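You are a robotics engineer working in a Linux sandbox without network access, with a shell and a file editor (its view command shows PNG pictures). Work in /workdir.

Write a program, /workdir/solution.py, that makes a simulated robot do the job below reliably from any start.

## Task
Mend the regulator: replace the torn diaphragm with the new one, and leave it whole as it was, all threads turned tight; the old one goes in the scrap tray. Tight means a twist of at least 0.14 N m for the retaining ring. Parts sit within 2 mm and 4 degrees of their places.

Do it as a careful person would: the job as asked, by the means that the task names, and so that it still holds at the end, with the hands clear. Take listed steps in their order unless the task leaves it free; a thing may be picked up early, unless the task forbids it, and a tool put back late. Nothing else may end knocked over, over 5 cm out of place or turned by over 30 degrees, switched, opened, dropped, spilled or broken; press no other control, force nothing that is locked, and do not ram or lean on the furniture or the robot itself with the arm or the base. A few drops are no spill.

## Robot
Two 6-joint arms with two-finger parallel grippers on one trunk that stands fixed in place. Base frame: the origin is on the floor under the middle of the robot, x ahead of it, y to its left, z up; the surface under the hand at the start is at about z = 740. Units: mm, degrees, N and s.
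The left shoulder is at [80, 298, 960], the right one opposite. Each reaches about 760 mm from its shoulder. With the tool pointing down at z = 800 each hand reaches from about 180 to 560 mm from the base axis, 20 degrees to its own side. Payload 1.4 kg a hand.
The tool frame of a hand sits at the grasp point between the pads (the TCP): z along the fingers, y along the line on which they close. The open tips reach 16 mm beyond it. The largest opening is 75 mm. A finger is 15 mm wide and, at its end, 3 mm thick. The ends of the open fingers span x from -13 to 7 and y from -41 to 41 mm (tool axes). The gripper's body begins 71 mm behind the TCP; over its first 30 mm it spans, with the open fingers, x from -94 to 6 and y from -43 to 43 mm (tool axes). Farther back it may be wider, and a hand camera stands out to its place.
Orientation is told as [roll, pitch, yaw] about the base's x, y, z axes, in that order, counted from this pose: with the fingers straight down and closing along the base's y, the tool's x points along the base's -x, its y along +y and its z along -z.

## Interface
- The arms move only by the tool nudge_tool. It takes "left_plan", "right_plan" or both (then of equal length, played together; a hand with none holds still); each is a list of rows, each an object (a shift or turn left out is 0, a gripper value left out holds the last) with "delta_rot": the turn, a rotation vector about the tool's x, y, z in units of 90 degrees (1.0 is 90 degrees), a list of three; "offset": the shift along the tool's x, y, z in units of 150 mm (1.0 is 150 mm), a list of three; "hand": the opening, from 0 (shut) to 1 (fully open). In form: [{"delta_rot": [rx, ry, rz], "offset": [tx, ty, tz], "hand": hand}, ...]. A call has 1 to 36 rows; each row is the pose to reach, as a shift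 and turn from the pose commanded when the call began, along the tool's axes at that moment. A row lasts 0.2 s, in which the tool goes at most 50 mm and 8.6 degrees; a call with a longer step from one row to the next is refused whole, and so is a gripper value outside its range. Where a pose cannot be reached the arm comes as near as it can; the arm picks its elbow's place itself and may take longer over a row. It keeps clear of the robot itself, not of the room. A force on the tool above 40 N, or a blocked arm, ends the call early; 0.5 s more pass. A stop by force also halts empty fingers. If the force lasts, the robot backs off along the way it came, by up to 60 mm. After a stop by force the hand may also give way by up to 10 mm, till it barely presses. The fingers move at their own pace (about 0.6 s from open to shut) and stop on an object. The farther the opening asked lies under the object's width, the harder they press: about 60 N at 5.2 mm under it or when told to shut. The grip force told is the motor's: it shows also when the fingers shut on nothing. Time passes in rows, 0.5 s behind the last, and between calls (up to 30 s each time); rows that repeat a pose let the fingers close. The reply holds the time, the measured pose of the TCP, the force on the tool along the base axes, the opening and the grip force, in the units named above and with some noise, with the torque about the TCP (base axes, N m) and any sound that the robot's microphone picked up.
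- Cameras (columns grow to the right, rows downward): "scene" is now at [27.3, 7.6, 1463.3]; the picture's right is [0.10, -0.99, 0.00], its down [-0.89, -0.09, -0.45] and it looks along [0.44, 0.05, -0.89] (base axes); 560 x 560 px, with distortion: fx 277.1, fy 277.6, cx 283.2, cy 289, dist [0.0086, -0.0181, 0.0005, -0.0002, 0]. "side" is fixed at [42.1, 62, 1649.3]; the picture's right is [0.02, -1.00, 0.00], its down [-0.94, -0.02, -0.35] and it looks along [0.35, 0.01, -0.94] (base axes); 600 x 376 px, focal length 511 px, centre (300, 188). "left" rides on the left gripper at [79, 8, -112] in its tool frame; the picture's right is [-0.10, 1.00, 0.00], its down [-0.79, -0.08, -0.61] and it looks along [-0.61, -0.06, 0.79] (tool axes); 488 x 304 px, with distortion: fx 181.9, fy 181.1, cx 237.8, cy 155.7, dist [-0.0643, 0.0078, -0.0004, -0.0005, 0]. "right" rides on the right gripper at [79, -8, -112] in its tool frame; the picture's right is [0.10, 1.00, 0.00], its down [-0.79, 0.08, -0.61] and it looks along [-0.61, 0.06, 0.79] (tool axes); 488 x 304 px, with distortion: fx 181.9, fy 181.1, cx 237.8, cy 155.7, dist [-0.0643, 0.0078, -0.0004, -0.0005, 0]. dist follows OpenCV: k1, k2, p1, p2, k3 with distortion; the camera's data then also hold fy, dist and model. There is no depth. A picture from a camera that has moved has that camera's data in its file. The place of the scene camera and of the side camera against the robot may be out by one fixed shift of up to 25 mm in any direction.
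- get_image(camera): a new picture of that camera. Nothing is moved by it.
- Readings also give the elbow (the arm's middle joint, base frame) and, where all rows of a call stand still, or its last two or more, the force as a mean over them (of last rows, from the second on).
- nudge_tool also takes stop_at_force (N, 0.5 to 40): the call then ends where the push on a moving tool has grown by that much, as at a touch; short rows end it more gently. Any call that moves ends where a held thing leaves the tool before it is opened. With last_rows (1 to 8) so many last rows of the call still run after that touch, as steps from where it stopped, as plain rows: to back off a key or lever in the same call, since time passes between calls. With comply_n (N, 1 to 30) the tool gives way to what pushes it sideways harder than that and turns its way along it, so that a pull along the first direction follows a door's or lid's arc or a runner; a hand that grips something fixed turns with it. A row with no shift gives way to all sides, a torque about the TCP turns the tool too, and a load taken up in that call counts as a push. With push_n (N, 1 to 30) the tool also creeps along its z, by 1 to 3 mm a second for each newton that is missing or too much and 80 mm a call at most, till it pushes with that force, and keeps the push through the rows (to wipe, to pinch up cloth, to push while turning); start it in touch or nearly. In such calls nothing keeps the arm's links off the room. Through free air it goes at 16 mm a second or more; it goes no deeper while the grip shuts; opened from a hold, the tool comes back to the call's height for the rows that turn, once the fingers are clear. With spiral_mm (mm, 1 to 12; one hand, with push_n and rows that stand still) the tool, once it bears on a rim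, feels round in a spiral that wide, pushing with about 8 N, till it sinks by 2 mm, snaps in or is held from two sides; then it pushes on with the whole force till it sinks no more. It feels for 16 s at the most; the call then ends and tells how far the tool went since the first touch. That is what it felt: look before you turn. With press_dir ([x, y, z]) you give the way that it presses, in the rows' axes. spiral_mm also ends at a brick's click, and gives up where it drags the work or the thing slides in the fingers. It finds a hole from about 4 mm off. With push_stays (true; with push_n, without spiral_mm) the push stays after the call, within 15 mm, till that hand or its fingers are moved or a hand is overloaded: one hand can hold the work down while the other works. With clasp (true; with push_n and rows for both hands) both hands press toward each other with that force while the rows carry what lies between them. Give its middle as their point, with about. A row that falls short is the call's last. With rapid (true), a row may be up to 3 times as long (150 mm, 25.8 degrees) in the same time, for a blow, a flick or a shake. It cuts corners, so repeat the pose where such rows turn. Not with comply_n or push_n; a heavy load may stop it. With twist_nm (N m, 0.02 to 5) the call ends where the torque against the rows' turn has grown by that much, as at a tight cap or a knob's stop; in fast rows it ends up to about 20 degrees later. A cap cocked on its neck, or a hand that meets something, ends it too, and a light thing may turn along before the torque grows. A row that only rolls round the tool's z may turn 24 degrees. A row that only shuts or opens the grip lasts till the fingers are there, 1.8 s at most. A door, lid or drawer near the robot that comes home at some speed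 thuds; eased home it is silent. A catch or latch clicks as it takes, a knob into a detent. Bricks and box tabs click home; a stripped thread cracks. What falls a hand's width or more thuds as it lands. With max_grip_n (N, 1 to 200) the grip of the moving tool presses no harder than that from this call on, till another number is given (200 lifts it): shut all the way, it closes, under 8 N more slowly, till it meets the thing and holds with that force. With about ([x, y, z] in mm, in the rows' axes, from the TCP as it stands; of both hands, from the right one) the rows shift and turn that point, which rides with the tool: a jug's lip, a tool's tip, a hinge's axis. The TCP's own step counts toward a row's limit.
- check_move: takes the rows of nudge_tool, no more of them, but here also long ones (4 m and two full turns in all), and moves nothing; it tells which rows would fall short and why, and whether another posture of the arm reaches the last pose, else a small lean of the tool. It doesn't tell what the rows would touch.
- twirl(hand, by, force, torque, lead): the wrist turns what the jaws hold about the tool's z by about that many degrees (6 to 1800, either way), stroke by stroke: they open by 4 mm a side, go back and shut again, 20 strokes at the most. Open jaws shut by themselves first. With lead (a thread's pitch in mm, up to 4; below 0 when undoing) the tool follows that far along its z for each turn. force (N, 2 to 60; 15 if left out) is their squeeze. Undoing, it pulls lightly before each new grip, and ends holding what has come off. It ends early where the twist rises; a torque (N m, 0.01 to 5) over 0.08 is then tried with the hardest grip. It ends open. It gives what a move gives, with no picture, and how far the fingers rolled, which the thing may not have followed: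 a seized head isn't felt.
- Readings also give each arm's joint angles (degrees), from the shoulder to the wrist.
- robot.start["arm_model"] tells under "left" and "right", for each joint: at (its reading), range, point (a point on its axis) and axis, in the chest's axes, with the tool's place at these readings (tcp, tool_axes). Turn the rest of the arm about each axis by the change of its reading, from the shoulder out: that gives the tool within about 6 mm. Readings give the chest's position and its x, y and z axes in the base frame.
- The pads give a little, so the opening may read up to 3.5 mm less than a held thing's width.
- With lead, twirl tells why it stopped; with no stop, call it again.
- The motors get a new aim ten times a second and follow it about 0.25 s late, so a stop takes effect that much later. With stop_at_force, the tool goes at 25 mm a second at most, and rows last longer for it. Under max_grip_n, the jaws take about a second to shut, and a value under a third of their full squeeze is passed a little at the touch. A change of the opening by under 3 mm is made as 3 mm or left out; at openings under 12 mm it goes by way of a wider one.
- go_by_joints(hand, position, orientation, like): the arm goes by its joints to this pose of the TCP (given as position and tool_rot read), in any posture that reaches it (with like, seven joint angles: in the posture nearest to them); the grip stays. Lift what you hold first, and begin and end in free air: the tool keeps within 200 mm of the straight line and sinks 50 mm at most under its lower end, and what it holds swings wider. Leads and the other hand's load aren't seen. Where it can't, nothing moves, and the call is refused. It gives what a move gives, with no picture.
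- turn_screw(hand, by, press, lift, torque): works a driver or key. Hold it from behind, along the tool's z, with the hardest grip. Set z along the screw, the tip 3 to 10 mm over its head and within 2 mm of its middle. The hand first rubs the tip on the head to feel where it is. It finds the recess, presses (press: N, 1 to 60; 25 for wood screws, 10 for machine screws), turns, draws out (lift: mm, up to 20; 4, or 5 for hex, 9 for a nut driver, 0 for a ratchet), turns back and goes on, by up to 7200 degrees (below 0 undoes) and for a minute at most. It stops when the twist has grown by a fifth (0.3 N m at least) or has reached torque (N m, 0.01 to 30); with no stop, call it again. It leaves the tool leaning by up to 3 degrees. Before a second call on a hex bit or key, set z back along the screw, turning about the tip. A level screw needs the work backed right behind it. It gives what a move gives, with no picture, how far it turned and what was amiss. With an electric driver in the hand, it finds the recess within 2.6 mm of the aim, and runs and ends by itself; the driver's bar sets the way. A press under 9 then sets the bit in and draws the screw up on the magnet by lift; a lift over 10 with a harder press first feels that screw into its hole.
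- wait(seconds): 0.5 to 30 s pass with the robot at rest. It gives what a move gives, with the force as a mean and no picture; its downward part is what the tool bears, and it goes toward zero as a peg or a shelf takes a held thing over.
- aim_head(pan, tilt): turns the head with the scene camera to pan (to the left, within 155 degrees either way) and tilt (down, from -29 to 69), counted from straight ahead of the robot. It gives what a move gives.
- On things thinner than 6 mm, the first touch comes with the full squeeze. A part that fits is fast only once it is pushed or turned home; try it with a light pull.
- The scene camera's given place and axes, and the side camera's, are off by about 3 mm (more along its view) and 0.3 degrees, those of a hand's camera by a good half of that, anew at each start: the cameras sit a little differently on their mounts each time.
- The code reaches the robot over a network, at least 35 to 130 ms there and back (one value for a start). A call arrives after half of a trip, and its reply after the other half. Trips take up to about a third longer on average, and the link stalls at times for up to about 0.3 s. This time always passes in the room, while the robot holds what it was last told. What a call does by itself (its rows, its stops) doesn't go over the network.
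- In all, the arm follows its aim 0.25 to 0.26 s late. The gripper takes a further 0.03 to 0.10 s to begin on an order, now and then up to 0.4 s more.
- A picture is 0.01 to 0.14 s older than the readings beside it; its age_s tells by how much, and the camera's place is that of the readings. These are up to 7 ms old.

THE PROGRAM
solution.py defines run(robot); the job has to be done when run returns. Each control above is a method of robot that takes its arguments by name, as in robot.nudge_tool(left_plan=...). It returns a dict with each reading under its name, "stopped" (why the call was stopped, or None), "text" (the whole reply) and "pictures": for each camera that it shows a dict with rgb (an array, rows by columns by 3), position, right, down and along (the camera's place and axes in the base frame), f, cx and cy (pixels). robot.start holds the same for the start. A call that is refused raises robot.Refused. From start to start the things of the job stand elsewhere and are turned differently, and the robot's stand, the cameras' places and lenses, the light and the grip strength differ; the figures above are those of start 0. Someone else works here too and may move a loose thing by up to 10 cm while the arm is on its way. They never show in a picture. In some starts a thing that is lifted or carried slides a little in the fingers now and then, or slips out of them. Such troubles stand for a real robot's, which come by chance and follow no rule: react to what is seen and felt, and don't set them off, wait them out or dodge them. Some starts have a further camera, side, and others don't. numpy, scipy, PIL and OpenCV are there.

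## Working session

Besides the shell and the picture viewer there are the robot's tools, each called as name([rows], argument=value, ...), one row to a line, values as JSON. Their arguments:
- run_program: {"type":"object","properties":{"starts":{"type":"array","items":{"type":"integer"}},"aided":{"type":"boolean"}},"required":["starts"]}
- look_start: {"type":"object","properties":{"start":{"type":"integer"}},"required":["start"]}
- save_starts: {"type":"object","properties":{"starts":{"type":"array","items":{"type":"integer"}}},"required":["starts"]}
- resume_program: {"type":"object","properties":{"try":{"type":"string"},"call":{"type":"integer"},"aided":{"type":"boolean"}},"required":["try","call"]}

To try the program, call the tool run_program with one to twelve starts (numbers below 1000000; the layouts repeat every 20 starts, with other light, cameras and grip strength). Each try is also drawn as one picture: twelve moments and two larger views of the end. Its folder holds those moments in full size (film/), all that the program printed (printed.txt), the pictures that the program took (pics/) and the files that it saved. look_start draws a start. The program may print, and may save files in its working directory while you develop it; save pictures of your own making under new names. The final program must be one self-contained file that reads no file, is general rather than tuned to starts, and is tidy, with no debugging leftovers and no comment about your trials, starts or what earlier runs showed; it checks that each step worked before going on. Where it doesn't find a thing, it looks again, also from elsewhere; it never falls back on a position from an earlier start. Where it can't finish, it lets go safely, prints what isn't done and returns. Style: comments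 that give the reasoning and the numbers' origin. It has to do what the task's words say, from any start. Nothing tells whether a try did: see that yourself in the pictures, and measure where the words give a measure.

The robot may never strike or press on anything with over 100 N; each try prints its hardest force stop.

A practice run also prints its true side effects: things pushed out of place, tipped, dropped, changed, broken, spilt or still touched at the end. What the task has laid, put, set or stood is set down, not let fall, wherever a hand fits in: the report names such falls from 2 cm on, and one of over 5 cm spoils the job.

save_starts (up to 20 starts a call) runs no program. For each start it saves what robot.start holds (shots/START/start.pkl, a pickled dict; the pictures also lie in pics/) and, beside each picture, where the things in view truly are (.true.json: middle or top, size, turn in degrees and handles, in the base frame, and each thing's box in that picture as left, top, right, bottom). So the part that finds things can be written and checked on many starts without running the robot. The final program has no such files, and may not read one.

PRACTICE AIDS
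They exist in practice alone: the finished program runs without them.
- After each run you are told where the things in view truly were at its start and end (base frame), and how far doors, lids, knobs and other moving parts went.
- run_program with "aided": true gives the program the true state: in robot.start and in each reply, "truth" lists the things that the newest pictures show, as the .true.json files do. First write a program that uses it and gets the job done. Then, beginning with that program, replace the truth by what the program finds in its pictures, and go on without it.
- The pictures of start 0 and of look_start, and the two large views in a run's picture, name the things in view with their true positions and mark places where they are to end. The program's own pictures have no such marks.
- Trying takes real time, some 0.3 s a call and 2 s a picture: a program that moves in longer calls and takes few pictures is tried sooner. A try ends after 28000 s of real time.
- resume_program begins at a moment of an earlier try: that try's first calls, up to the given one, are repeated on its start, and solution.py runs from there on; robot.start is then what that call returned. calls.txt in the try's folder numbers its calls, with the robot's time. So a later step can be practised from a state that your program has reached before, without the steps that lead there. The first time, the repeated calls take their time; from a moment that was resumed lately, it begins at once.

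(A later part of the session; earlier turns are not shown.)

```bash
cd /workdir; cat dev/e12.py; echo ------; cat dev/e11.py; echo -----; cat dev/e10.py; echo ----; cat dev/vis0.py; echo ----; cat dev/viz.py; echo ----; cat tmp/fing.py
```

```text
def run(robot):
    b=Bot(robot); LOG.append(dict(arm_model=robot.start['arm_model'],cam=None)); L,Rr=b.left,b.right
    L.park(); b.pic('scene')
    def P(n): return np.array(thing(b.truth,n)['centre'])
    c=P('torn diaphragm'); b.board=P('regulator job board'); tray=P('scrap tray'); nd=P('new diaphragm'); cov=P('purge cover'); ring=P('retaining ring')
    def see(tag): T.st(tag); T.look(tag); tr(b.truth)
    def at(p,z,**k): T.to([p[0],p[1],z],R,**k)
    T=Rr; T.calibrate(c); R=down(T.bearing(c),13)
    at(c,825,hand=.4,tol=1); see('over old'); at(c,800,tol=1); see('near old'); at(c,789.5,tol=.7,mm=5); see('at old'); T.grip(0,max_grip_n=15); see('grip'); at(c,805,mm=4); see('up'); at(c,825)
    R=down(T.bearing(tray),13); at(tray,825); see('over tray'); at(tray,775,tol=1); see('low'); at(tray,763,mm=4); see('down'); T.grip(.4); at(tray,825); see('in tray'); T.park()
    T=L; T.calibrate(c)
    for ln,z,dy in ((13,825,0),(13,800,0),(-10,805,0),(35,805,0),(13,800,60),(13,800,-60)):
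        R=down(T.bearing(c)+dy,ln); at(c,z,tol=1.5); see('empty')
    at(c,825); R=down(T.bearing(nd),13)
    at(nd,825,hand=.4); at(nd,810,tol=1); see('over new'); at(nd,790,tol=1); see('near new'); at(nd,776,tol=.7,mm=5); see('at new'); T.grip(0); see('grip'); at(nd,815,mm=8); see('up')
    R=down(T.bearing(c),13); at(c,815,tol=1); see('over case'); at(c,802,tol=.6); see('near case')
    for z in (797,793,789,786,783): at(c,z); see('z%d'%z)
    T.grip(.4); see('open'); at(c,820); see('new in')
    save()
------
def run(robot):
    b=Bot(robot); LOG.append(dict(arm_model=robot.start['arm_model'],cam=None))
    rng=np.random.default_rng(0)
    for T in (b.left,b.right):
        cmd=list(T.reading()); D=[]
        def go(p,R,n=None,hold=0):
            p0,Ra=cmd; w=rotvec(Ra.T@R); o=Ra.T@(p-p0)
            n=n or int(max(1,np.ceil(np.linalg.norm(o)/25),np.ceil(np.linalg.norm(w)/7)))
            rows=[dict(offset=list(o*min(1,i/n)/150),delta_rot=list(w*min(1,i/n)/90)) for i in range(1,n+hold+1)]
            r=T.play(rows); cmd[:]=p.copy(),R.copy()
            D.append(dict(cmd=(p.copy(),R.copy()),read=T.reading(),q=T.q,F=T['force'],T=T['wrist_torque'],t=r['time_s'],stop=r['stopped']))
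        c=np.array([400.,100*T.sign,850]); R=down(T.bearing(c),10.4); go(c,R)
        for ax in (rot([0,0,T.bearing(c)])).T:
            for d in list(np.arange(0,13,2.))+list(np.arange(10,-13,-2.))+list(np.arange(-10,1,2.)): go(c+ax*d,R)
        for k in range(3): go(c,R,hold=8)
        for k in range(40):
            p=c+rng.uniform(-1,1,3)*[70,90,40] if k%4==0 else cmd[0]+rng.normal(size=3)*(8,3,1.5)[k%4-1]
            go(p,down(T.bearing(p)+rng.uniform(-60,60),10.4) if k%4==0 else cmd[1])
        LOG.append(dict(side=T.side,D=D)); T.park()
    save()
-----
def run(robot):
    print('arm_model' in robot.start, list(robot.start))
    if 'arm_model' not in robot.start: robot.start['arm_model']=pickle.load(open('/workdir/runs/010_start0/log.pkl','rb'))[0]['arm_model']
    b=Bot(robot); LOG.append(dict(arm_model=robot.start['arm_model'],cam=None))
    b.pic('scene')
    c=np.array(thing(b.truth,'retaining ring')['centre']); b.board=np.array(thing(b.truth,'regulator job board')['centre'])
    T,H=(b.left,b.right) if c[1]>0 else (b.right,b.left)
    T.calibrate(c); be=T.bearing(c); lean=10.4
    def see(tag,pic=True):
        T.st(tag)
        if pic: T.look(tag); tr(b.truth)
    R=down(be,lean)
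    def at(p,z,**k): T.move([p[0],p[1],z],R,**k)
    at(c,825,it=2); see('hover'); at(c,802,it=2,mm=8); T.grip(0); see('grip')
    at(c,812,mm=4); see('lifted'); at(c,835,mm=8); see('up')
    s1=c+[40,110,0]; at(s1,835); at(s1,780,it=2); see('low'); at(s1,770,mm=4,it=2); see('down'); at(s1,768,mm=4); T.st(); T.grip(1); see('open'); at(s1,830); see('ring on mat')
    c=np.array(thing(b.truth,'purge cover')['centre'])
    at(c,835,it=2,hand=.6); see('over cover'); at(c,808,it=2,mm=8); see('at cover'); T.grip(0,max_grip_n=15); see('grip'); at(c,840,mm=8); see('up')
    s2=c+[-45,-95,0]; at(s2,840); at(s2,790,it=2); see('low'); at(s2,777,mm=4,it=2); see('down'); at(s2,775,mm=4); T.st(); T.grip(.6); see('open'); at(s2,830); see('cover on mat')
    for ln,z,dy in ((10,835,0),(10,812,0),(-15,815,0),(-30,815,0),(35,815,0),(10,812,60),(10,812,-60)):
        T.move([c[0],c[1],z],down(be+dy,ln),hand=1,it=2); see('inside')
    save()
----
import numpy as np, cv2
from scipy.spatial.transform import Rotation as Rot
from scipy.ndimage import uniform_filter1d, gaussian_filter1d
def rot(v): return Rot.from_rotvec(np.radians(np.asarray(v,float))).as_matrix()
def rotvec(R): return np.degrees(Rot.from_matrix(R).as_rotvec())
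MAT_Z=751.
HALF=np.array([140.,280.])
class View:
    def __init__(s,pic):
        s.rgb=np.asarray(pic['rgb'],np.float32); s.h,s.w=s.rgb.shape[:2]
        s.f=np.array([pic['f'],pic.get('fy',pic['f'])]); s.c=np.array([pic['cx'],pic['cy']])
        s.dist=np.asarray(pic.get('dist',np.zeros(5)),float)
        s.t=np.array(pic['position'],float); s.R=Rot.from_matrix(np.array([pic['right'],pic['down'],pic['along']],float).T).as_matrix()
    def project(s,X,t=None,R=None):
        c=(np.asarray(X,float)-(s.t if t is None else t))@(s.R if R is None else R)
        z=np.maximum(c[...,2],1e-3); x,y=c[...,0]/z,c[...,1]/z
        k1,k2,p1,p2,k3=s.dist; r2=x*x+y*y
        far=r2>4; r2=np.minimum(r2,4)
        g=1+r2*(k1+r2*(k2+r2*k3))
        return np.stack([x*g+2*p1*x*y+p2*(r2+2*x*x)*~far,y*g+p1*(r2+2*y*y)*~far+2*p2*x*y],-1)*s.f+s.c
    def inside(s,uv,m=1): return (uv[...,0]>=m)&(uv[...,1]>=m)&(uv[...,0]<=s.w-1-m)&(uv[...,1]<=s.h-1-m)
    def colours(s,uv):
        m=np.clip(uv,-1e4,1e4).astype(np.float32).reshape(len(uv),-1,2)
        return cv2.remap(s.rgb,m[...,0],m[...,1],cv2.INTER_LINEAR,borderMode=cv2.BORDER_CONSTANT).reshape(uv.shape[:-1]+(3,))
def blueness(c): return np.log((c[...,2]+4)/(c[...,0]+4))
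def outline(centre,step=5):
    P,T=[],[]
    cs=HALF*np.array([[1,1],[-1,1],[-1,-1],[1,-1],[1,1]])
    for a,b in zip(cs,cs[1:]):
        n=int(np.linalg.norm(b-a)/step); P.append(np.linspace(a,b,n+1)[2:-2]); T.append(np.tile((b-a)/np.linalg.norm(b-a),(n-3,1)))
    P,T=np.vstack(P),np.vstack(T)
    return np.c_[P+centre[:2],np.full(len(P),MAT_Z)],np.c_[T,np.zeros(len(T))]
def profiles(v,X,T,reach,wide=1.):
    u=v.project(X); tg=v.project(X+T*.2)-u; ln=np.linalg.norm(tg,axis=1)+1e-9; tg/=ln[:,None]
    n=np.c_[-tg[:,1],tg[:,0]]
    n*=np.sign(((v.project(X+np.cross(T,[0,0,.2]))-u)*n).sum(1))[:,None]
    s=np.arange(-reach,reach+.01,.5)
    line=u[:,None]+s[None,:,None]*n[:,None]
    c=sum(v.colours(line+k*wide*tg[:,None]) for k in(-1,0,1))/3
    return u,n,s,c,v.inside(line,2),ln*5
def mat_colour(v,centre):
    g=np.stack(np.meshgrid(np.linspace(-.8,.8,15),np.linspace(-.9,.9,31)),-1).reshape(-1,2)*HALF+centre[:2]
    uv=v.project(np.c_[g,np.full(len(g),MAT_Z)]); c=v.colours(uv[v.inside(uv)])
    c=c[c[:,1]>.6*np.percentile(c[:,1],85)]
    return np.median(c,0)
def mat_edges(v,centre,reach,mat):
    X,T=outline(centre)
    ok=v.inside(v.project(X),-reach); X,T=X[ok],T[ok]
    u,n,s,c,ins,scale=profiles(v,X,T,reach+6)
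    m=uniform_filter1d(c,7,axis=1); a,b=m[:,:-12],m[:,12:]; s0=s[6:-6]
    drop=blueness(a)-blueness(b)
    good=(abs(blueness(a)-blueness(mat))<.13)&(drop>.11)&(drop<.65)&(b[...,1]>.6*a[...,1])&(b[...,1]<1.7*a[...,1])&(a[...,1]>.3*mat[1])&ins[:,:-12]&ins[:,12:]&(abs(s0)<=reach)
    g=-np.gradient(gaussian_filter1d(blueness(c),2,axis=1),axis=1)[:,6:-6]
    k=np.argmax(np.where(good,g,-1),1); i=np.arange(len(k)); ok=good[i,k]&(k>0)&(k<len(s0)-1)
    i,k=i[ok],k[ok]
    l,c0,r=g[i,k-1],g[i,k],g[i,k+1]; ok=(c0>=l)&(c0>=r)
    d=s0[k]+.25*(l-r)/np.minimum(l-2*c0+r,-1e-9)
    i,d=i[ok],d[ok]
    return X[i],u[i]+d[:,None]*n[i],n[i],np.minimum(1,scale[i]*5/3)
def solve(res,x0,prior,scale,weight=1,its=6):
    x=np.array(x0,float)
    for it in range(its):
        r=res(x); J=np.stack([(res(x+e*1e-3)-r)/1e-3 for e in np.eye(len(x))],1)
        w=weight/(1+(r/scale)**2)**2/scale**2
        H=J.T@(J*w[:,None])+np.diag(1/np.square(prior))
        x=x-np.linalg.solve(H,J.T@(w*r)+x/np.square(prior))
    return x,res(x),np.linalg.inv(H)
def fit_mat(v,centre,reaches=(36,12,4,3)):
    t0,R0=v.t.copy(),v.R.copy(); x=np.zeros(6); prior=np.array([25,25,15,5,5,5.])
    for reach in reaches:
        mat=mat_colour(v,centre)
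        X,uv,n,w=mat_edges(v,centre,reach,mat)
        res=lambda x:((v.project(X,t0+x[:3],rot(x[3:])@R0)-uv)*n).sum(1)
        for sc in (reach/1.5,reach/3,reach/5): x,r,C=solve(res,x,prior,sc,w,3)
        v.t,v.R=t0+x[:3],rot(x[3:])@R0
    return x,r,C,(X,uv,n,w)
----
import pickle,numpy as np,cv2
from scipy.spatial.transform import Rotation as Rot
np.set_printoptions(precision=2,suppress=True,linewidth=170)
def campose(p): return np.array(p['position'],float),np.array([p['right'],p['down'],p['along']],float).T
def proj(p,X,pose=None):
    t,R=pose or campose(p)
    c=(np.atleast_2d(X)-t)@R
    x,y=c[:,0]/c[:,2],c[:,1]/c[:,2]
    k1,k2,p1,p2,k3=p.get('dist',[0]*5)
    r2=x*x+y*y;g=1+k1*r2+k2*r2*r2+k3*r2**3
    uv=np.stack([p['cx']+p['f']*(x*g+2*p1*x*y+p2*(r2+2*x*x)),p['cy']+p.get('fy',p['f'])*(y*g+p1*(r2+2*y*y)+2*p2*x*y)],1)
    uv[(c[:,2]<5)|(r2>4.5)]=np.nan
    return uv
def circ(c,r,n=60):
    a=np.linspace(0,2*np.pi,n,endpoint=False)
    return np.asarray(c,float)+r*np.stack([np.cos(a),np.sin(a),0*a],1)
def draw(im,uv,sc,col=(255,0,255),off=(0,0)):
    for u,v in uv:
        if np.isfinite(u) and abs(u)<3000 and abs(v)<3000: cv2.circle(im,(int(round(((u-off[0]+.5)*sc-.5)*4)),int(round(((v-off[1]+.5)*sc-.5)*4))),3,col,-1,cv2.LINE_AA,2)
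def big(p,sc): return cv2.resize(np.ascontiguousarray(p['rgb']),None,fx=sc,fy=sc,interpolation=cv2.INTER_CUBIC)
def savem(ims,cols,fn):
    h=max(i.shape[0] for i in ims);w=max(i.shape[1] for i in ims)
    W=np.zeros((h*((len(ims)+cols-1)//cols),w*cols,3),np.uint8)
    for k,i in enumerate(ims): W[h*(k//cols):h*(k//cols)+i.shape[0],w*(k%cols):w*(k%cols)+i.shape[1]]=i
    cv2.imwrite(fn,W[...,::-1])
def truth(s):
    import json,glob
    seen={}
    for f in glob.glob(f'/workdir/shots/{s%20}/pics/*.true.json'):
        for o in json.load(open(f))['things']: seen[o['name']]=o
    return seen
def rays(p,uv,pose=None):
    t,R=pose or campose(p)
    K=np.array([[p['f'],0,p['cx']],[0,p.get('fy',p['f']),p['cy']],[0,0,1]])
    n=cv2.undistortPointsIter(np.asarray(uv,float).reshape(-1,1,2),K,np.asarray(p.get('dist',[0]*5),float),None,None,(3,50,1e-9)).reshape(-1,2)
    return t,np.c_[n,np.ones(len(n))]@R.T
def onplane(p,uv,v,ax=2,pose=None):
    t,d=rays(p,uv,pose); return t+d*((v-t[ax])/d[:,ax])[:,None]
def toolpose(r,h): return np.array(r[h+'_position']),Rot.from_euler('xyz',r[h+'_tool_rot'],degrees=True).as_matrix()@np.diag([-1.,1,-1])
def incam(e):
    p,R=toolpose(e['reading'],e['cam']);t,C=campose(e['pic']);return R.T@(t-p),R.T@C
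def tri(obs):
    A=np.zeros((3,3));b=np.zeros(3)
    for t,d in obs:
        d=d.ravel()/np.linalg.norm(d);M=np.eye(3)-np.outer(d,d);A+=M;b+=M@t
    return np.linalg.solve(A,b)
----
import sys; sys.path.insert(0,'/workdir/dev')
from lib2 import *
import viz
S=[]
def add(pic,h,w,key):
    v=View(pic); s=1 if h=='left' else -1
    v.t=np.array([79.15,7.85*s,-112.4]); v.R=Rot.from_euler('xyz',[-37.72,0,90+5.6*s],degrees=True).as_matrix(); S.append((v,w,key))
for s in range(20):
    d=pickle.load(open(f'shots/{s}/start.pkl','rb'))
    for h in('left','right'): add(d['pictures'][h],h,d[h+'_width'],(s,h))
for s in (0,3,7,11,12,18):
    for e in pickle.load(open(f'runs/007_start{s}/log.pkl','rb'))[1:]:
        if e['reading'][e['cam']+'_width']>20: add(e['pic'],e['cam'],e['reading'][e['cam']+'_width'],(s,e['cam']))
XS=6.5
# outline: outer edge (on x=XS) from base to tip, then inner edge (on the pad plane)
zo=np.array([-50,-40,-32,-24,-16,-8,0,5,10,14.]); yo=np.interp(-zo,[-16,0,25,58],[1.5,4,9,24])
xi=np.array([4,0,-4,-8,-12,-18,-24,-32,-42.]); zi=np.interp(-xi,[-6,5,9,35,80],[16,16,12,-25,-58])
def curve(w,sg,yo,xi,zi): return np.r_[np.c_[np.full(len(zo),XS),sg*(w/2+yo),zo],np.c_[xi,np.full(len(xi),sg*w/2),zi]]
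def meas(v,X,sg,t,reach):
    u=v.project(X,t); tg=np.gradient(u,axis=0); k=len(zo)
    tg[k-1]=u[k-1]-u[k-2]; tg[k]=u[k+1]-u[k]
    tg/=np.linalg.norm(tg,axis=1)[:,None]; n=np.c_[-tg[:,1],tg[:,0]]*sg
    s=np.arange(-reach,reach+.01,.25); c=v.colours(u[:,None]+s[None,:,None]*n[:,None]).mean(2)
    g=np.gradient(gaussian_filter1d(c,2,axis=1),axis=1); k=np.argmax(g[:,2:-2],1)+2; i=np.arange(len(k))
    l,m,r=g[i,k-1],g[i,k],g[i,k+1]; d=s[k]+.125*(l-r)/np.minimum(l-2*m+r,-1e-9)
    return u+d[:,None]*n,n,(m>3)&(abs(d)<reach-.6)&(c[:,0]<110)
keys=sorted({k for _,_,k in S}); T={k:np.zeros(3) for k in keys}
for it,reach in enumerate((9,7,5,3,3,3,3,3)):
    M=[]
    for v,w,k in S:
        for sg in(1,-1): M.append((v,w,k,sg)+meas(v,curve(w,sg,yo,xi,zi),sg,v.t+T[k],reach))
    def res(m,t,yo=yo,xi=xi,zi=zi):
        v,w,k,sg,uv,n,ok=m; return np.where(ok,((v.project(curve(w,sg,yo,xi,zi),v.t+t)-uv)*n).sum(1),np.nan)
    r=np.array([res(m,T[m[2]]) for m in M]); med=np.nan_to_num(np.nanmedian(r,0)); k=len(zo)
    a=np.nanmedian(np.array([res(m,T[m[2]],yo=yo+.1) for m in M])-r,0)[:k]/.1; yo=yo-med[:k]/a
    tg=np.c_[np.gradient(xi),np.gradient(zi)]; nn=np.c_[tg[:,1],-tg[:,0]]/np.linalg.norm(tg,axis=1)[:,None]
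    a=np.nanmedian(np.array([res(m,T[m[2]],yo=yo,xi=xi+.1*nn[:,0],zi=zi+.1*nn[:,1])-res(m,T[m[2]],yo=yo) for m in M]),0)[k:]/.1
    d=np.clip(-med[k:]*a/(a*a+.003),-3,3); xi,zi=xi+d*nn[:,0],zi+d*nn[:,1]
    for key in keys:
        mm=[m for m in M if m[2]==key]
        for j in range(3):
            f=lambda t:np.nan_to_num(np.concatenate([res(m,t,yo,xi,zi) for m in mm])); r=f(T[key]); J=np.stack([(f(T[key]+e*.01)-r)/.01 for e in np.eye(3)],1); w=1/(1+(r/(reach/8))**2)**2
            T[key]=T[key]-np.linalg.solve(J.T@(J*w[:,None])+.02*np.eye(3),J.T@(w*r))
    mean=np.mean(list(T.values()),0)
    for key in keys: T[key]-=mean
    r=np.array([res(m,T[m[2]],yo,xi,zi) for m in M])
    print(it,'mean',mean,'sd',np.std(list(T.values()),0),'mad',np.nanmedian(abs(r)))
print('outer',np.c_[zo,yo].T);print('inner',np.c_[xi,zi].T);print(np.nanmedian(abs(r),0),np.isfinite(r).mean(0))
for k in keys[:8]: print(k,T[k])
ims=[]
for v,w,k in S[40::22][:9]:
    im=cv2.resize(v.rgb.astype(np.uint8)[110:240,130:350],None,fx=3,fy=3,interpolation=cv2.INTER_CUBIC)
    for sg in(1,-1): viz.draw(im,v.project(curve(w,sg,yo,xi,zi),v.t+T[k]),3,off=(130,110))
    ims.append(im)
viz.savem(ims,3,'tmp/a.png')
```

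View /workdir/start0/pics/000_scene.png

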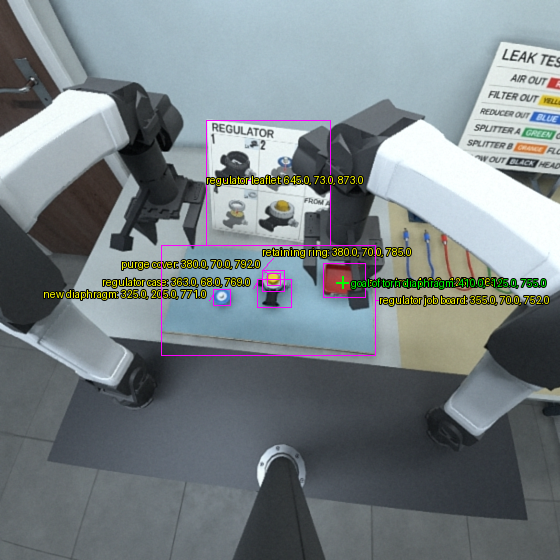

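```bash
cd /workdir; ls runs/013_start0 runs/013_start0/pics | head -100; cat runs/013_start0/printed.txt | cut -c1-260 | tail -80; cat dev/mont.py
```

```text
runs/013_start0:
calls.txt
film
film.png
log.pkl
pics
printed.txt
solution.py

runs/013_start0/pics:
207_scene.json
207_scene.png
209_right.json
209_right.png
211_right.json
211_right.png
213_right.json
213_right.png
215_right.json
215_right.png
221_right.json
221_right.png
225_right.json
225_right.png
230_right.json
230_right.png
232_right.json
232_right.png
234_right.json
234_right.png
238_right.json
238_right.png
241_right.json
241_right.png
243_right.json
243_right.png
246_right.json
246_right.png
251_left.json
251_left.png
253_left.json
253_left.png
255_left.json
255_left.png
257_left.json
257_left.png
260_left.json
260_left.png
262_left.json
262_left.png
264_left.json
264_left.png
266_left.json
266_left.png
269_left.json
269_left.png
271_left.json
271_left.png
278_left.json
278_left.png
281_left.json
281_left.png
283_left.json
283_left.png
285_left.json
285_left.png
287_left.json
287_left.png
292_left.json
292_left.png
297_left.json
297_left.png
299_left.json
299_left.png
302_left.json
302_left.png
304_left.json
304_left.png
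306_left.json
306_left.png
308_left.json
308_left.png
310_left.json
310_left.png
312_left.json
312_left.png
look right down n 118 med 0.07 change [ 0.07 -0.63 -0.07] [-0.02  0.07 -0.13] sd [0.83 0.33 0.55 0.06 0.14 0.08]
       newdiap [325, 205, 771] y90.0 t0 | purcove [335, -29, 761] y-86.0 t0 | retring [419, 176, 758] y-116.0 t0 | tordiap [406, -123, 762] y-107.0 t0 | regcase [364, 64, 769] y-88.0 t0
in tray t 253.2 right [ 410.58 -125.77  821.95] yaw 26.3 lean [ 0.3  13.11] F [ 0.3  0.6 -1.1] T [0.01 0.   0.03] w 30.2 0.1 q [ 25.3  29.3 101.8  35.3  86.5   1.4] 
look right in tray n 147 med 0.06 change [-0.5   1.52 -0.3 ] [0.02 0.07 0.24] sd [0.76 0.35 0.51 0.06 0.12 0.07]
       newdiap [325, 205, 771] y90.0 t0 | purcove [335, -29, 761] y-86.0 t0 | retring [419, 176, 758] y-116.0 t0 | tordiap [407, -124, 761] y-106.0 t0 | regcase [364, 64, 769] y-88.0 t0
look left cal n 171 med 0.06 change [-1.09 -1.8   5.73] [-0.33 -2.73 -0.21] sd [2.29 2.37 1.49 0.12 0.43 0.09]
look left cal n 122 med 0.06 change [-0.48 -2.73 -1.7 ] [ 0.01 -0.58 -0.35] sd [1.13 1.54 0.45 0.13 0.17 0.16]
look left cal n 130 med 0.06 change [0.82 1.01 0.92] [-0.06 -0.14  0.17] sd [1.37 1.39 0.42 0.1  0.26 0.08]
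look left cal n 150 med 0.06 change [-0.11  0.41 -0.7 ] [ 0.13  0.06 -0.09] sd [0.8  0.92 0.41 0.07 0.17 0.06]
  to: tries 2 err [-0.57 -0.21 -1.3 ]
empty t 267.9 left [380.43  67.79 823.7 ] yaw -36.2 lean [-0.14 12.79] F [-2.4  1.7  0.6] T [-0.02  0.01  0.  ] w 75.0 0.1 q [34.6 32.9 96.1 41.1 88.2 -0.8] 
look left empty n 146 med 0.07 change [1.02 0.59 0.04] [-0.01  0.    0.17] sd [0.69 0.81 0.35 0.05 0.15 0.05]
       newdiap [325, 205, 771] y90.0 t0 | purcove [335, -29, 761] y-86.0 t0 | retring [419, 176, 758] y-116.0 t0 | tordiap [407, -124, 761] y-106.0 t0 | regcase [364, 64, 769] y-88.0 t0
  to: tries 1 err [-0.96  0.49  0.01]
empty t 268.7 left [380.04  68.49 800.01] yaw -35.6 lean [ 0.09 12.93] F [0.  0.3 0.7] T [ 0.02  0.01 -0.02] w 75.0 0.1 q [34.7 34.9 98.9 36.1 88.1 -0.4] 
look left empty n 128 med 0.07 change [0.32 0.33 0.06] [0.09 0.03 0.  ] sd [0.6  0.78 0.33 0.05 0.13 0.06]
       newdiap [325, 205, 771] y90.0 t0 | purcove [335, -29, 761] y-86.0 t0 | retring [419, 176, 758] y-116.0 t0 | tordiap [407, -124, 761] y-106.0 t0 | regcase [364, 64, 769] y-88.0 t0
  to: tries 1 err [-0.25  0.47  0.7 ]
empty t 270.2 left [380.75  68.47 805.7 ] yaw -36.1 lean [ -0.2  -10.08] F [-3.3  2.3  0.4] T [-0.04 -0.04 -0.02] w 75.0 0.1 q [34.8 58.5 58.1 75.9 88.4 -0.6] 
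look left empty n 138 med 0.07 change [ 3.51 -1.25 -1.47] [-0.49 -0.54  0.29] sd [0.92 0.75 0.21 0.06 0.18 0.05]
       newdiap [325, 205, 771] y90.0 t0 | purcove [335, -29, 761] y-86.0 t0 | retring [419, 176, 758] y-116.0 t0 | tordiap [407, -124, 761] y-106.0 t0 | regcase [364, 64, 769] y-88.0 t0
  to: tries 1 err [ 1.07 -0.2   0.44]
empty t 272.3 left [382.07  67.8  805.44] yaw -35.8 lean [ 0.12 35.16] F [ 1.8 -1.  -0.5] T [ 0.01  0.04 -0.02] w 75.0 0.1 q [ 34.7  20.7 126.6  -0.1  87.8  -0.7] 
look left empty n 102 med 0.06 change [ 0.19 -0.72  1.56] [ 0.09 -0.43 -0.19] sd [1.01 0.99 0.55 0.07 0.13 0.14]
       newdiap [325, 205, 771] y90.0 t0 | purcove [335, -29, 761] y-86.0 t0 | retring [419, 176, 758] y-116.0 t0 | tordiap [407, -124, 761] y-106.0 t0 | regcase [364, 64, 769] y-88.0 t0
  to: tries 1 err [-0.74  0.73 -0.66]
empty t 275.0 left [380.26  68.73 799.34] yaw 24.4 lean [-0.28 12.99] F [-2.5  1.   0.1] T [ 0.   -0.04 -0.03] w 75.0 0.0 q [34.6 36.4 96.1 43.9 99.5 59.2] 
look left empty n 87 med 0.06 change [-0.75 -0.38 -0.91] [ 0.09  0.12 -0.11] sd [1.12 1.26 0.64 0.11 0.13 0.18]
       newdiap [325, 205, 771] y90.0 t0 | purcove [335, -29, 761] y-86.0 t0 | retring [419, 176, 758] y-116.0 t0 | tordiap [407, -124, 761] y-106.0 t0 | regcase [364, 64, 769] y-88.0 t0
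  to: tries 1 err [ 1.28 -0.39 -0.42]
empty t 279.3 left [382.28  67.61 799.58] yaw -96.0 lean [-0.35 13.02] F [ 0.8  0.1 -0.2] T [ 0.    0.   -0.02] w 75.0 0.1 q [ 34.8  36.2  96.2  43.6  76.9 -60.4] 
look left empty n 102 med 0.06 change [ 0.56 -0.09  0.29] [-0.05 -0.04 -0.14] sd [0.93 1.18 0.36 0.08 0.2  0.1 ]
       newdiap [325, 205, 771] y90.0 t0 | purcove [335, -29, 761] y-86.0 t0 | retring [419, 176, 758] y-116.0 t0 | tordiap [407, -124, 761] y-106.0 t0 | regcase [364, 64, 769] y-88.0 t0
  to: tries 4 err [-2.29  0.97 -0.05]
over new t 286.7 left [322.71 205.97 809.95] yaw -19.7 lean [-0.16 12.72] F [ 0.2  0.8 -0.1] T [0.02 0.01 0.05] w 30.2 0.1 q [ 18.8  12.7 129.3  28.1  88.2  -0.3] 
look left over new n 148 med 0.05 change [ 0.74 -1.51  0.59] [-0.26 -0.13 -0.01] sd [0.32 0.4  0.42 0.05 0.09 0.05]
       newdiap [325, 205, 771] y90.0 t0 | purcove [335, -29, 761] y-86.0 t0 | retring [419, 176, 758] y-116.0 t0 | tordiap [407, -124, 761] y-106.0 t0 | regcase [364, 64, 769] y-88.0 t0
  to: tries 1 err [-0.13 -0.09 -0.97]
near new t 287.6 left [324.87 204.91 789.03] yaw -19.8 lean [ 0.02 13.04] F [-0.3 -0.7  1.6] T [0.01 0.02 0.01] w 30.2 0.1 q [ 18.6  16.1 131.   22.7  88.2  -0.6] 
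look left near new n 142 med 0.05 change [0.4  0.01 0.31] [-0.04 -0.14  0.04] sd [0.23 0.35 0.35 0.04 0.08 0.05]
       newdiap [325, 205, 771] y90.0 t0 | purcove [335, -29, 761] y-86.0 t0 | retring [419, 176, 758] y-116.0 t0 | tordiap [407, -124, 761] y-106.0 t0 | regcase [364, 64, 769] y-88.0 t0
  to: tries 1 err [-0.32  0.21 -0.28]
at new t 288.9 left [324.68 205.21 775.72] yaw -19.9 lean [ 0.02 12.73] F [ 0.1 -0.1  0.6] T [ 0.    0.06 -0.01] w 30.2 0.1 q [ 18.7  18.5 131.8  19.9  88.2  -0.6] 
look left at new n 139 med 0.06 change [-0.02 -0.3  -0.03] [ 0.   -0.04 -0.06] sd [0.18 0.32 0.31 0.04 0.07 0.05]
       newdiap [325, 205, 772] y90.0 t0 | purcove [335, -29, 761] y-86.0 t0 | retring [419, 176, 758] y-116.0 t0 | tordiap [407, -124, 761] y-106.0 t0 | regcase [364, 64, 769] y-88.0 t0
grip t 291.0 left [325.81 205.46 775.66] yaw -19.5 lean [-0.09 13.06] F [-0.1  0.5  0. ] T [ 0.05 -0.01  0.02] w 10.9 8.8 q [ 18.5  18.5 131.9  19.5  88.3  -0.3] 
look left grip n 140 med 0.11 change [-0.05 -0.25 -0.11] [ 0.03  0.01 -0.08] sd [0.16 0.3  0.29 0.04 0.06 0.04]
       newdiap [324, 203, 771] y90.0 t0 | purcove [335, -29, 761] y-86.0 t0 | retring [419, 176, 758] y-116.0 t0 | tordiap [407, -124, 761] y-106.0 t0 | regcase [364, 64, 769] y-88.0 t0
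up t 292.6 left [324.34 204.71 815.66] yaw -20.0 lean [-0.02 12.89] F [-0.4  0.  -1.7] T [ 0.   -0.05  0.05] w 10.1 23.1 q [ 18.7  12.1 128.6  29.5  88.2  -0.6] 
look left up n 158 med 0.05 change [-0.18  1.2  -0.52] [0.1  0.1  0.19] sd [0.23 0.32 0.32 0.04 0.07 0.05]
       newdiap [323, 203, 810] y90.0 t0 | purcove [335, -29, 761] y-86.0 t0 | retring [419, 176, 758] y-116.0 t0 | tordiap [407, -124, 761] y-106.0 t0 | regcase [364, 64, 769] y-88.0 t0
  to: tries 4 err [-1.65  0.35 -0.95]
over case t 297.0 left [379.35  68.35 814.05] yaw -36.1 lean [ 0.01 12.67] F [-2.5  1.8 -1.6] T [-0.01 -0.03  0.  ] w 10.1 23.6 q [34.9 33.4 97.6 39.1 88.1 -0.7] 
look left over case n 126 med 0.06 change [-0.44  1.15 -0.31] [0.23 0.07 0.03] sd [0.4  0.63 0.25 0.04 0.08 0.06]
       newdiap [377, 67, 808] y74.0 t0 | purcove [335, -29, 761] y-86.0 t0 | retring [419, 176, 758] y-116.0 t0 | tordiap [407, -124, 761] y-106.0 t0 | regcase [364, 64, 769] y-88.0 t0
  to: tries 4 err [ 0.46 -0.02  0.39]
near case t 300.2 left [381.46  67.98 802.39] yaw -35.8 lean [ 0.06 12.94] F [-2.3  1.9 -0.5] T [0.01 0.   0.  ] w 10.1 24.0 q [34.7 34.8 98.3 36.7 87.9 -0.5] 
look left near case n 125 med 0.07 change [-0.09 -0.28 -0.01] [-0.03  0.01 -0.05] sd [0.38 0.6  0.22 0.04 0.08 0.05]
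       newdiap [379, 64, 797] y74.0 t0 | purcove [335, -29, 761] y-86.0 t0 | retring [419, 176, 758] y-116.0 t0 | tordiap [407, -124, 761] y-106.0 t0 | regcase [364, 64, 769] y-88.0 t0
z797 t 301.1 left [382.22  67.36 798.25] yaw -35.7 lean [ 0.09 13.34] F [ 1.2 -0.5  1.8] T [-0.01 -0.01  0.02] w 10.1 23.5 q [34.7 35.1 98.9 35.4 87.9 -0.5] 
look left z797 n 104 med 0.07 change [ 0.   -0.19 -0.01] [-0.01  0.   -0.03] sd [0.37 0.58 0.21 0.04 0.08 0.06]
       newdiap [380, 64, 793] y74.0 t0 | purcove [335, -29, 761] y-86.0 t0 | retring [419, 176, 758] y-116.0 t0 | tordiap [407, -124, 761] y-106.0 t0 | regcase [364, 64, 769] y-88.0 t0
z793 t 302.0 left [381.23  66.24 797.23] yaw -36.0 lean [-0.09 13.24] F [-1.4  2.4  3.2] T [-0.09  0.01  0.02] w 10.1 24.1 q [35.  35.2 98.9 35.4 88.1 -0.5] 
look left z793 n 102 med 0.10 change [ 0.43 -0.06  0.25] [-0.06 -0.05  0.05] sd [0.36 0.56 0.2  0.04 0.08 0.06]
       newdiap [380, 64, 793] y74.0 t1 | purcove [335, -29, 761] y-86.0 t0 | retring [419, 176, 758] y-116.0 t0 | tordiap [407, -124, 761] y-106.0 t0 | regcase [364, 64, 769] y-88.0 t0
z789 t 302.9 left [381.58  68.11 790.19] yaw -35.7 lean [ 0.12 13.3 ] F [-2.3  2.3  5.1] T [ 0.08  0.03 -0.03] w 10.1 23.8 q [34.7 35.8 99.8 33.8 87.9 -0.4] 
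look left z789 n 84 med 0.11 change [-0.2  -0.33  0.15] [ 0.01 -0.01 -0.08] sd [0.38 0.56 0.25 0.04 0.08 0.08]
       newdiap [379, 64, 785] y73.0 t0 | purcove [335, -29, 761] y-86.0 t0 | retring [419, 176, 758] y-116.0 t0 | tordiap [407, -124, 761] y-106.0 t0 | regcase [364, 64, 769] y-89.0 t0
z786 t 303.8 left [381.08  67.24 790.26] yaw -36.1 lean [ 0.  13.3] F [-0.4  0.7  7.4] T [ 0.1   0.1  -0.01] w 10.1 23.6 q [34.9 35.8 99.8 33.8 88.  -0.6] 
look left z786 n 84 med 0.05 change [ 0.08 -0.05  0.18] [-0.01 -0.01 -0.  ] sd [0.34 0.54 0.2  0.04 0.07 0.07]
       newdiap [379, 64, 785] y73.0 t0 | purcove [335, -29, 761] y-86.0 t0 | retring [419, 176, 758] y-116.0 t0 | tordiap [407, -124, 761] y-106.0 t0 | regcase [364, 64, 769] y-89.0 t0
z783 t 304.6 left [381.77  67.95 790.12] yaw -35.8 lean [-0.08 13.32] F [-0.6  0.5  9.7] T [ 0.14  0.   -0.01] w 10.1 23.7 q [34.7 35.9 99.8 33.8 88.1 -0.5] 
look left z783 n 82 med 0.15 change [ 0.01 -0.33  0.13] [-0.03 -0.01 -0.03] sd [0.34 0.53 0.21 0.04 0.07 0.07]
       newdiap [379, 64, 785] y73.0 t0 | purcove [335, -29, 761] y-86.0 t0 | retring [419, 176, 758] y-116.0 t0 | tordiap [407, -124, 761] y-106.0 t0 | regcase [364, 64, 769] y-89.0 t0
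open t 305.7 left [381.25  65.22 790.03] yaw -35.5 lean [ 0.44 13.46] F [-1.7  1.   6.5] T [ 0.08 -0.01  0.01] w 30.0 0.1 q [34.8 36.  99.7 33.7 87.7  0. ] 
look left open n 95 med 0.17 change [-0.43 -0.38 -0.06] [-0.03  0.07 -0.05] sd [0.35 0.52 0.22 0.04 0.07 0.07]
       newdiap [381, 66, 785] y73.0 t0 | purcove [335, -29, 761] y-86.0 t0 | retring [419, 176, 758] y-116.0 t0 | tordiap [407, -124, 761] y-106.0 t0 | regcase [364, 64, 769] y-89.0 t0
new in t 306.8 left [376.26  72.61 800.22] yaw -36.0 lean [-0.49 11.34] F [-0.2  0.5 -0.4] T [-0.03 -0.02  0.02] w 30.0 0.1 q [34.7 35.  98.5 37.9 88.5 -0.7] 
look left new in n 134 med 0.06 change [-0.49  0.51 -0.74] [ 0.11  0.11 -0.01] sd [0.33 0.54 0.21 0.04 0.07 0.05]
       newdiap [381, 66, 785] y72.0 t0 | purcove [335, -29, 761] y-86.0 t0 | retring [419, 176, 758] y-116.0 t0 | tordiap [407, -124, 761] y-106.0 t0 | regcase [364, 64, 769] y-90.0 t0
import sys
from PIL import Image, ImageDraw
# usage: mont.py out cols scale [crop=l,t,r,b] files...
out,cols,sc=sys.argv[1],int(sys.argv[2]),float(sys.argv[3]); fs=sys.argv[4:]
crop=None
if fs[0].startswith('crop='): crop=tuple(map(int,fs[0][5:].split(','))); fs=fs[1:]
ims=[Image.open(f).convert('RGB') for f in fs]
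if crop: ims=[i.crop(crop) for i in ims]
ims=[i.resize((int(i.width*sc),int(i.height*sc)),Image.BICUBIC) for i in ims]
w=max(i.width for i in ims);h=max(i.height for i in ims)
W=Image.new('RGB',(w*cols,h*((len(ims)+cols-1)//cols)))
for k,i in enumerate(ims):
    ImageDraw.Draw(i).text((3,3),fs[k].split('/')[-1][:-4],fill=(255,0,255))
    W.paste(i,(w*(k%cols),h*(k//cols)))
W.save(out)
```

```bash
cd /workdir; P=runs/013_start0/pics; python dev/mont.py tmp/a.png 3 1.3 $P/209_right.png $P/215_right.png $P/221_right.png $P/225_right.png $P/234_right.png $P/241_right.png $P/260_left.png $P/278_left.png $P/299_left.png; ls runs/011_start0/pics | grep png | tr '\n' ' '; cat shots/0/pics/*scene.true.json | head -c 3000
```

```text
123_scene.png 125_left.png 127_left.png 130_left.png 132_left.png 135_left.png 139_left.png 142_left.png 144_left.png 148_left.png 151_left.png 155_left.png 157_left.png 160_left.png 163_left.png 165_left.png 168_left.png 172_left.png 175_left.png 178_left.png 180_left.png 184_left.png 187_left.png 190_left.png 193_left.png 196_left.png 200_left.png 203_left.png {"time_s": 0.0, "things": [{"name": "new diaphragm", "centre": [325.0, 205.0, 771.0], "size": [46.0, 46.0, 13.0], "yaw": 90.0, "tilt": 0, "foot_top_z": [765.0, 778.0], "box": [213, 289, 230, 305]}, {"name": "purge cover", "centre": [380.0, 70.0, 792.0], "size": [46.0, 46.0, 21.0], "yaw": -90.0, "tilt": 0, "foot_top_z": [782.0, 803.0], "box": [267, 273, 280, 285]}, {"name": "retaining ring", "centre": [380.0, 70.0, 785.0], "size": [59.0, 59.0, 14.0], "yaw": -90.0, "tilt": 0, "foot_top_z": [778.0, 792.0], "box": [262, 270, 284, 291]}, {"name": "scrap", "top": [410.0, -125.0, 755.0], "size": [104.0, 84.0], "yaw": -90.0}, {"name": "scrap tray", "centre": [410.0, -125.0, 765.0], "size": [110.0, 90.0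, 28.0], "yaw": -90.0, "tilt": 0, "foot_top_z": [751.0, 779.0], "box": [323, 263, 365, 297]}, {"name": "regulator case", "centre": [363.0, 68.0, 769.0], "size": [91.0, 92.0, 36.0], "yaw": -90.0, "tilt": 0, "foot_top_z": [751.0, 787.0], "box": [257, 279, 291, 307]}, {"name": "regulator job board", "centre": [355.0, 70.0, 752.0], "size": [560.0, 280.0, 25.0], "yaw": -90.0, "tilt": 0, "foot_top_z": [740.0, 765.0], "box": [161, 245, 375, 355]}, {"name": "regulator leaflet", "centre": [645.0, 73.0, 873.0], "size": [420.0, 193.0, 265.0], "yaw": -94.0, "tilt": 0, "foot_top_z": [740.0, 1005.0], "box": [206, 120, 330, 245]}]}
```

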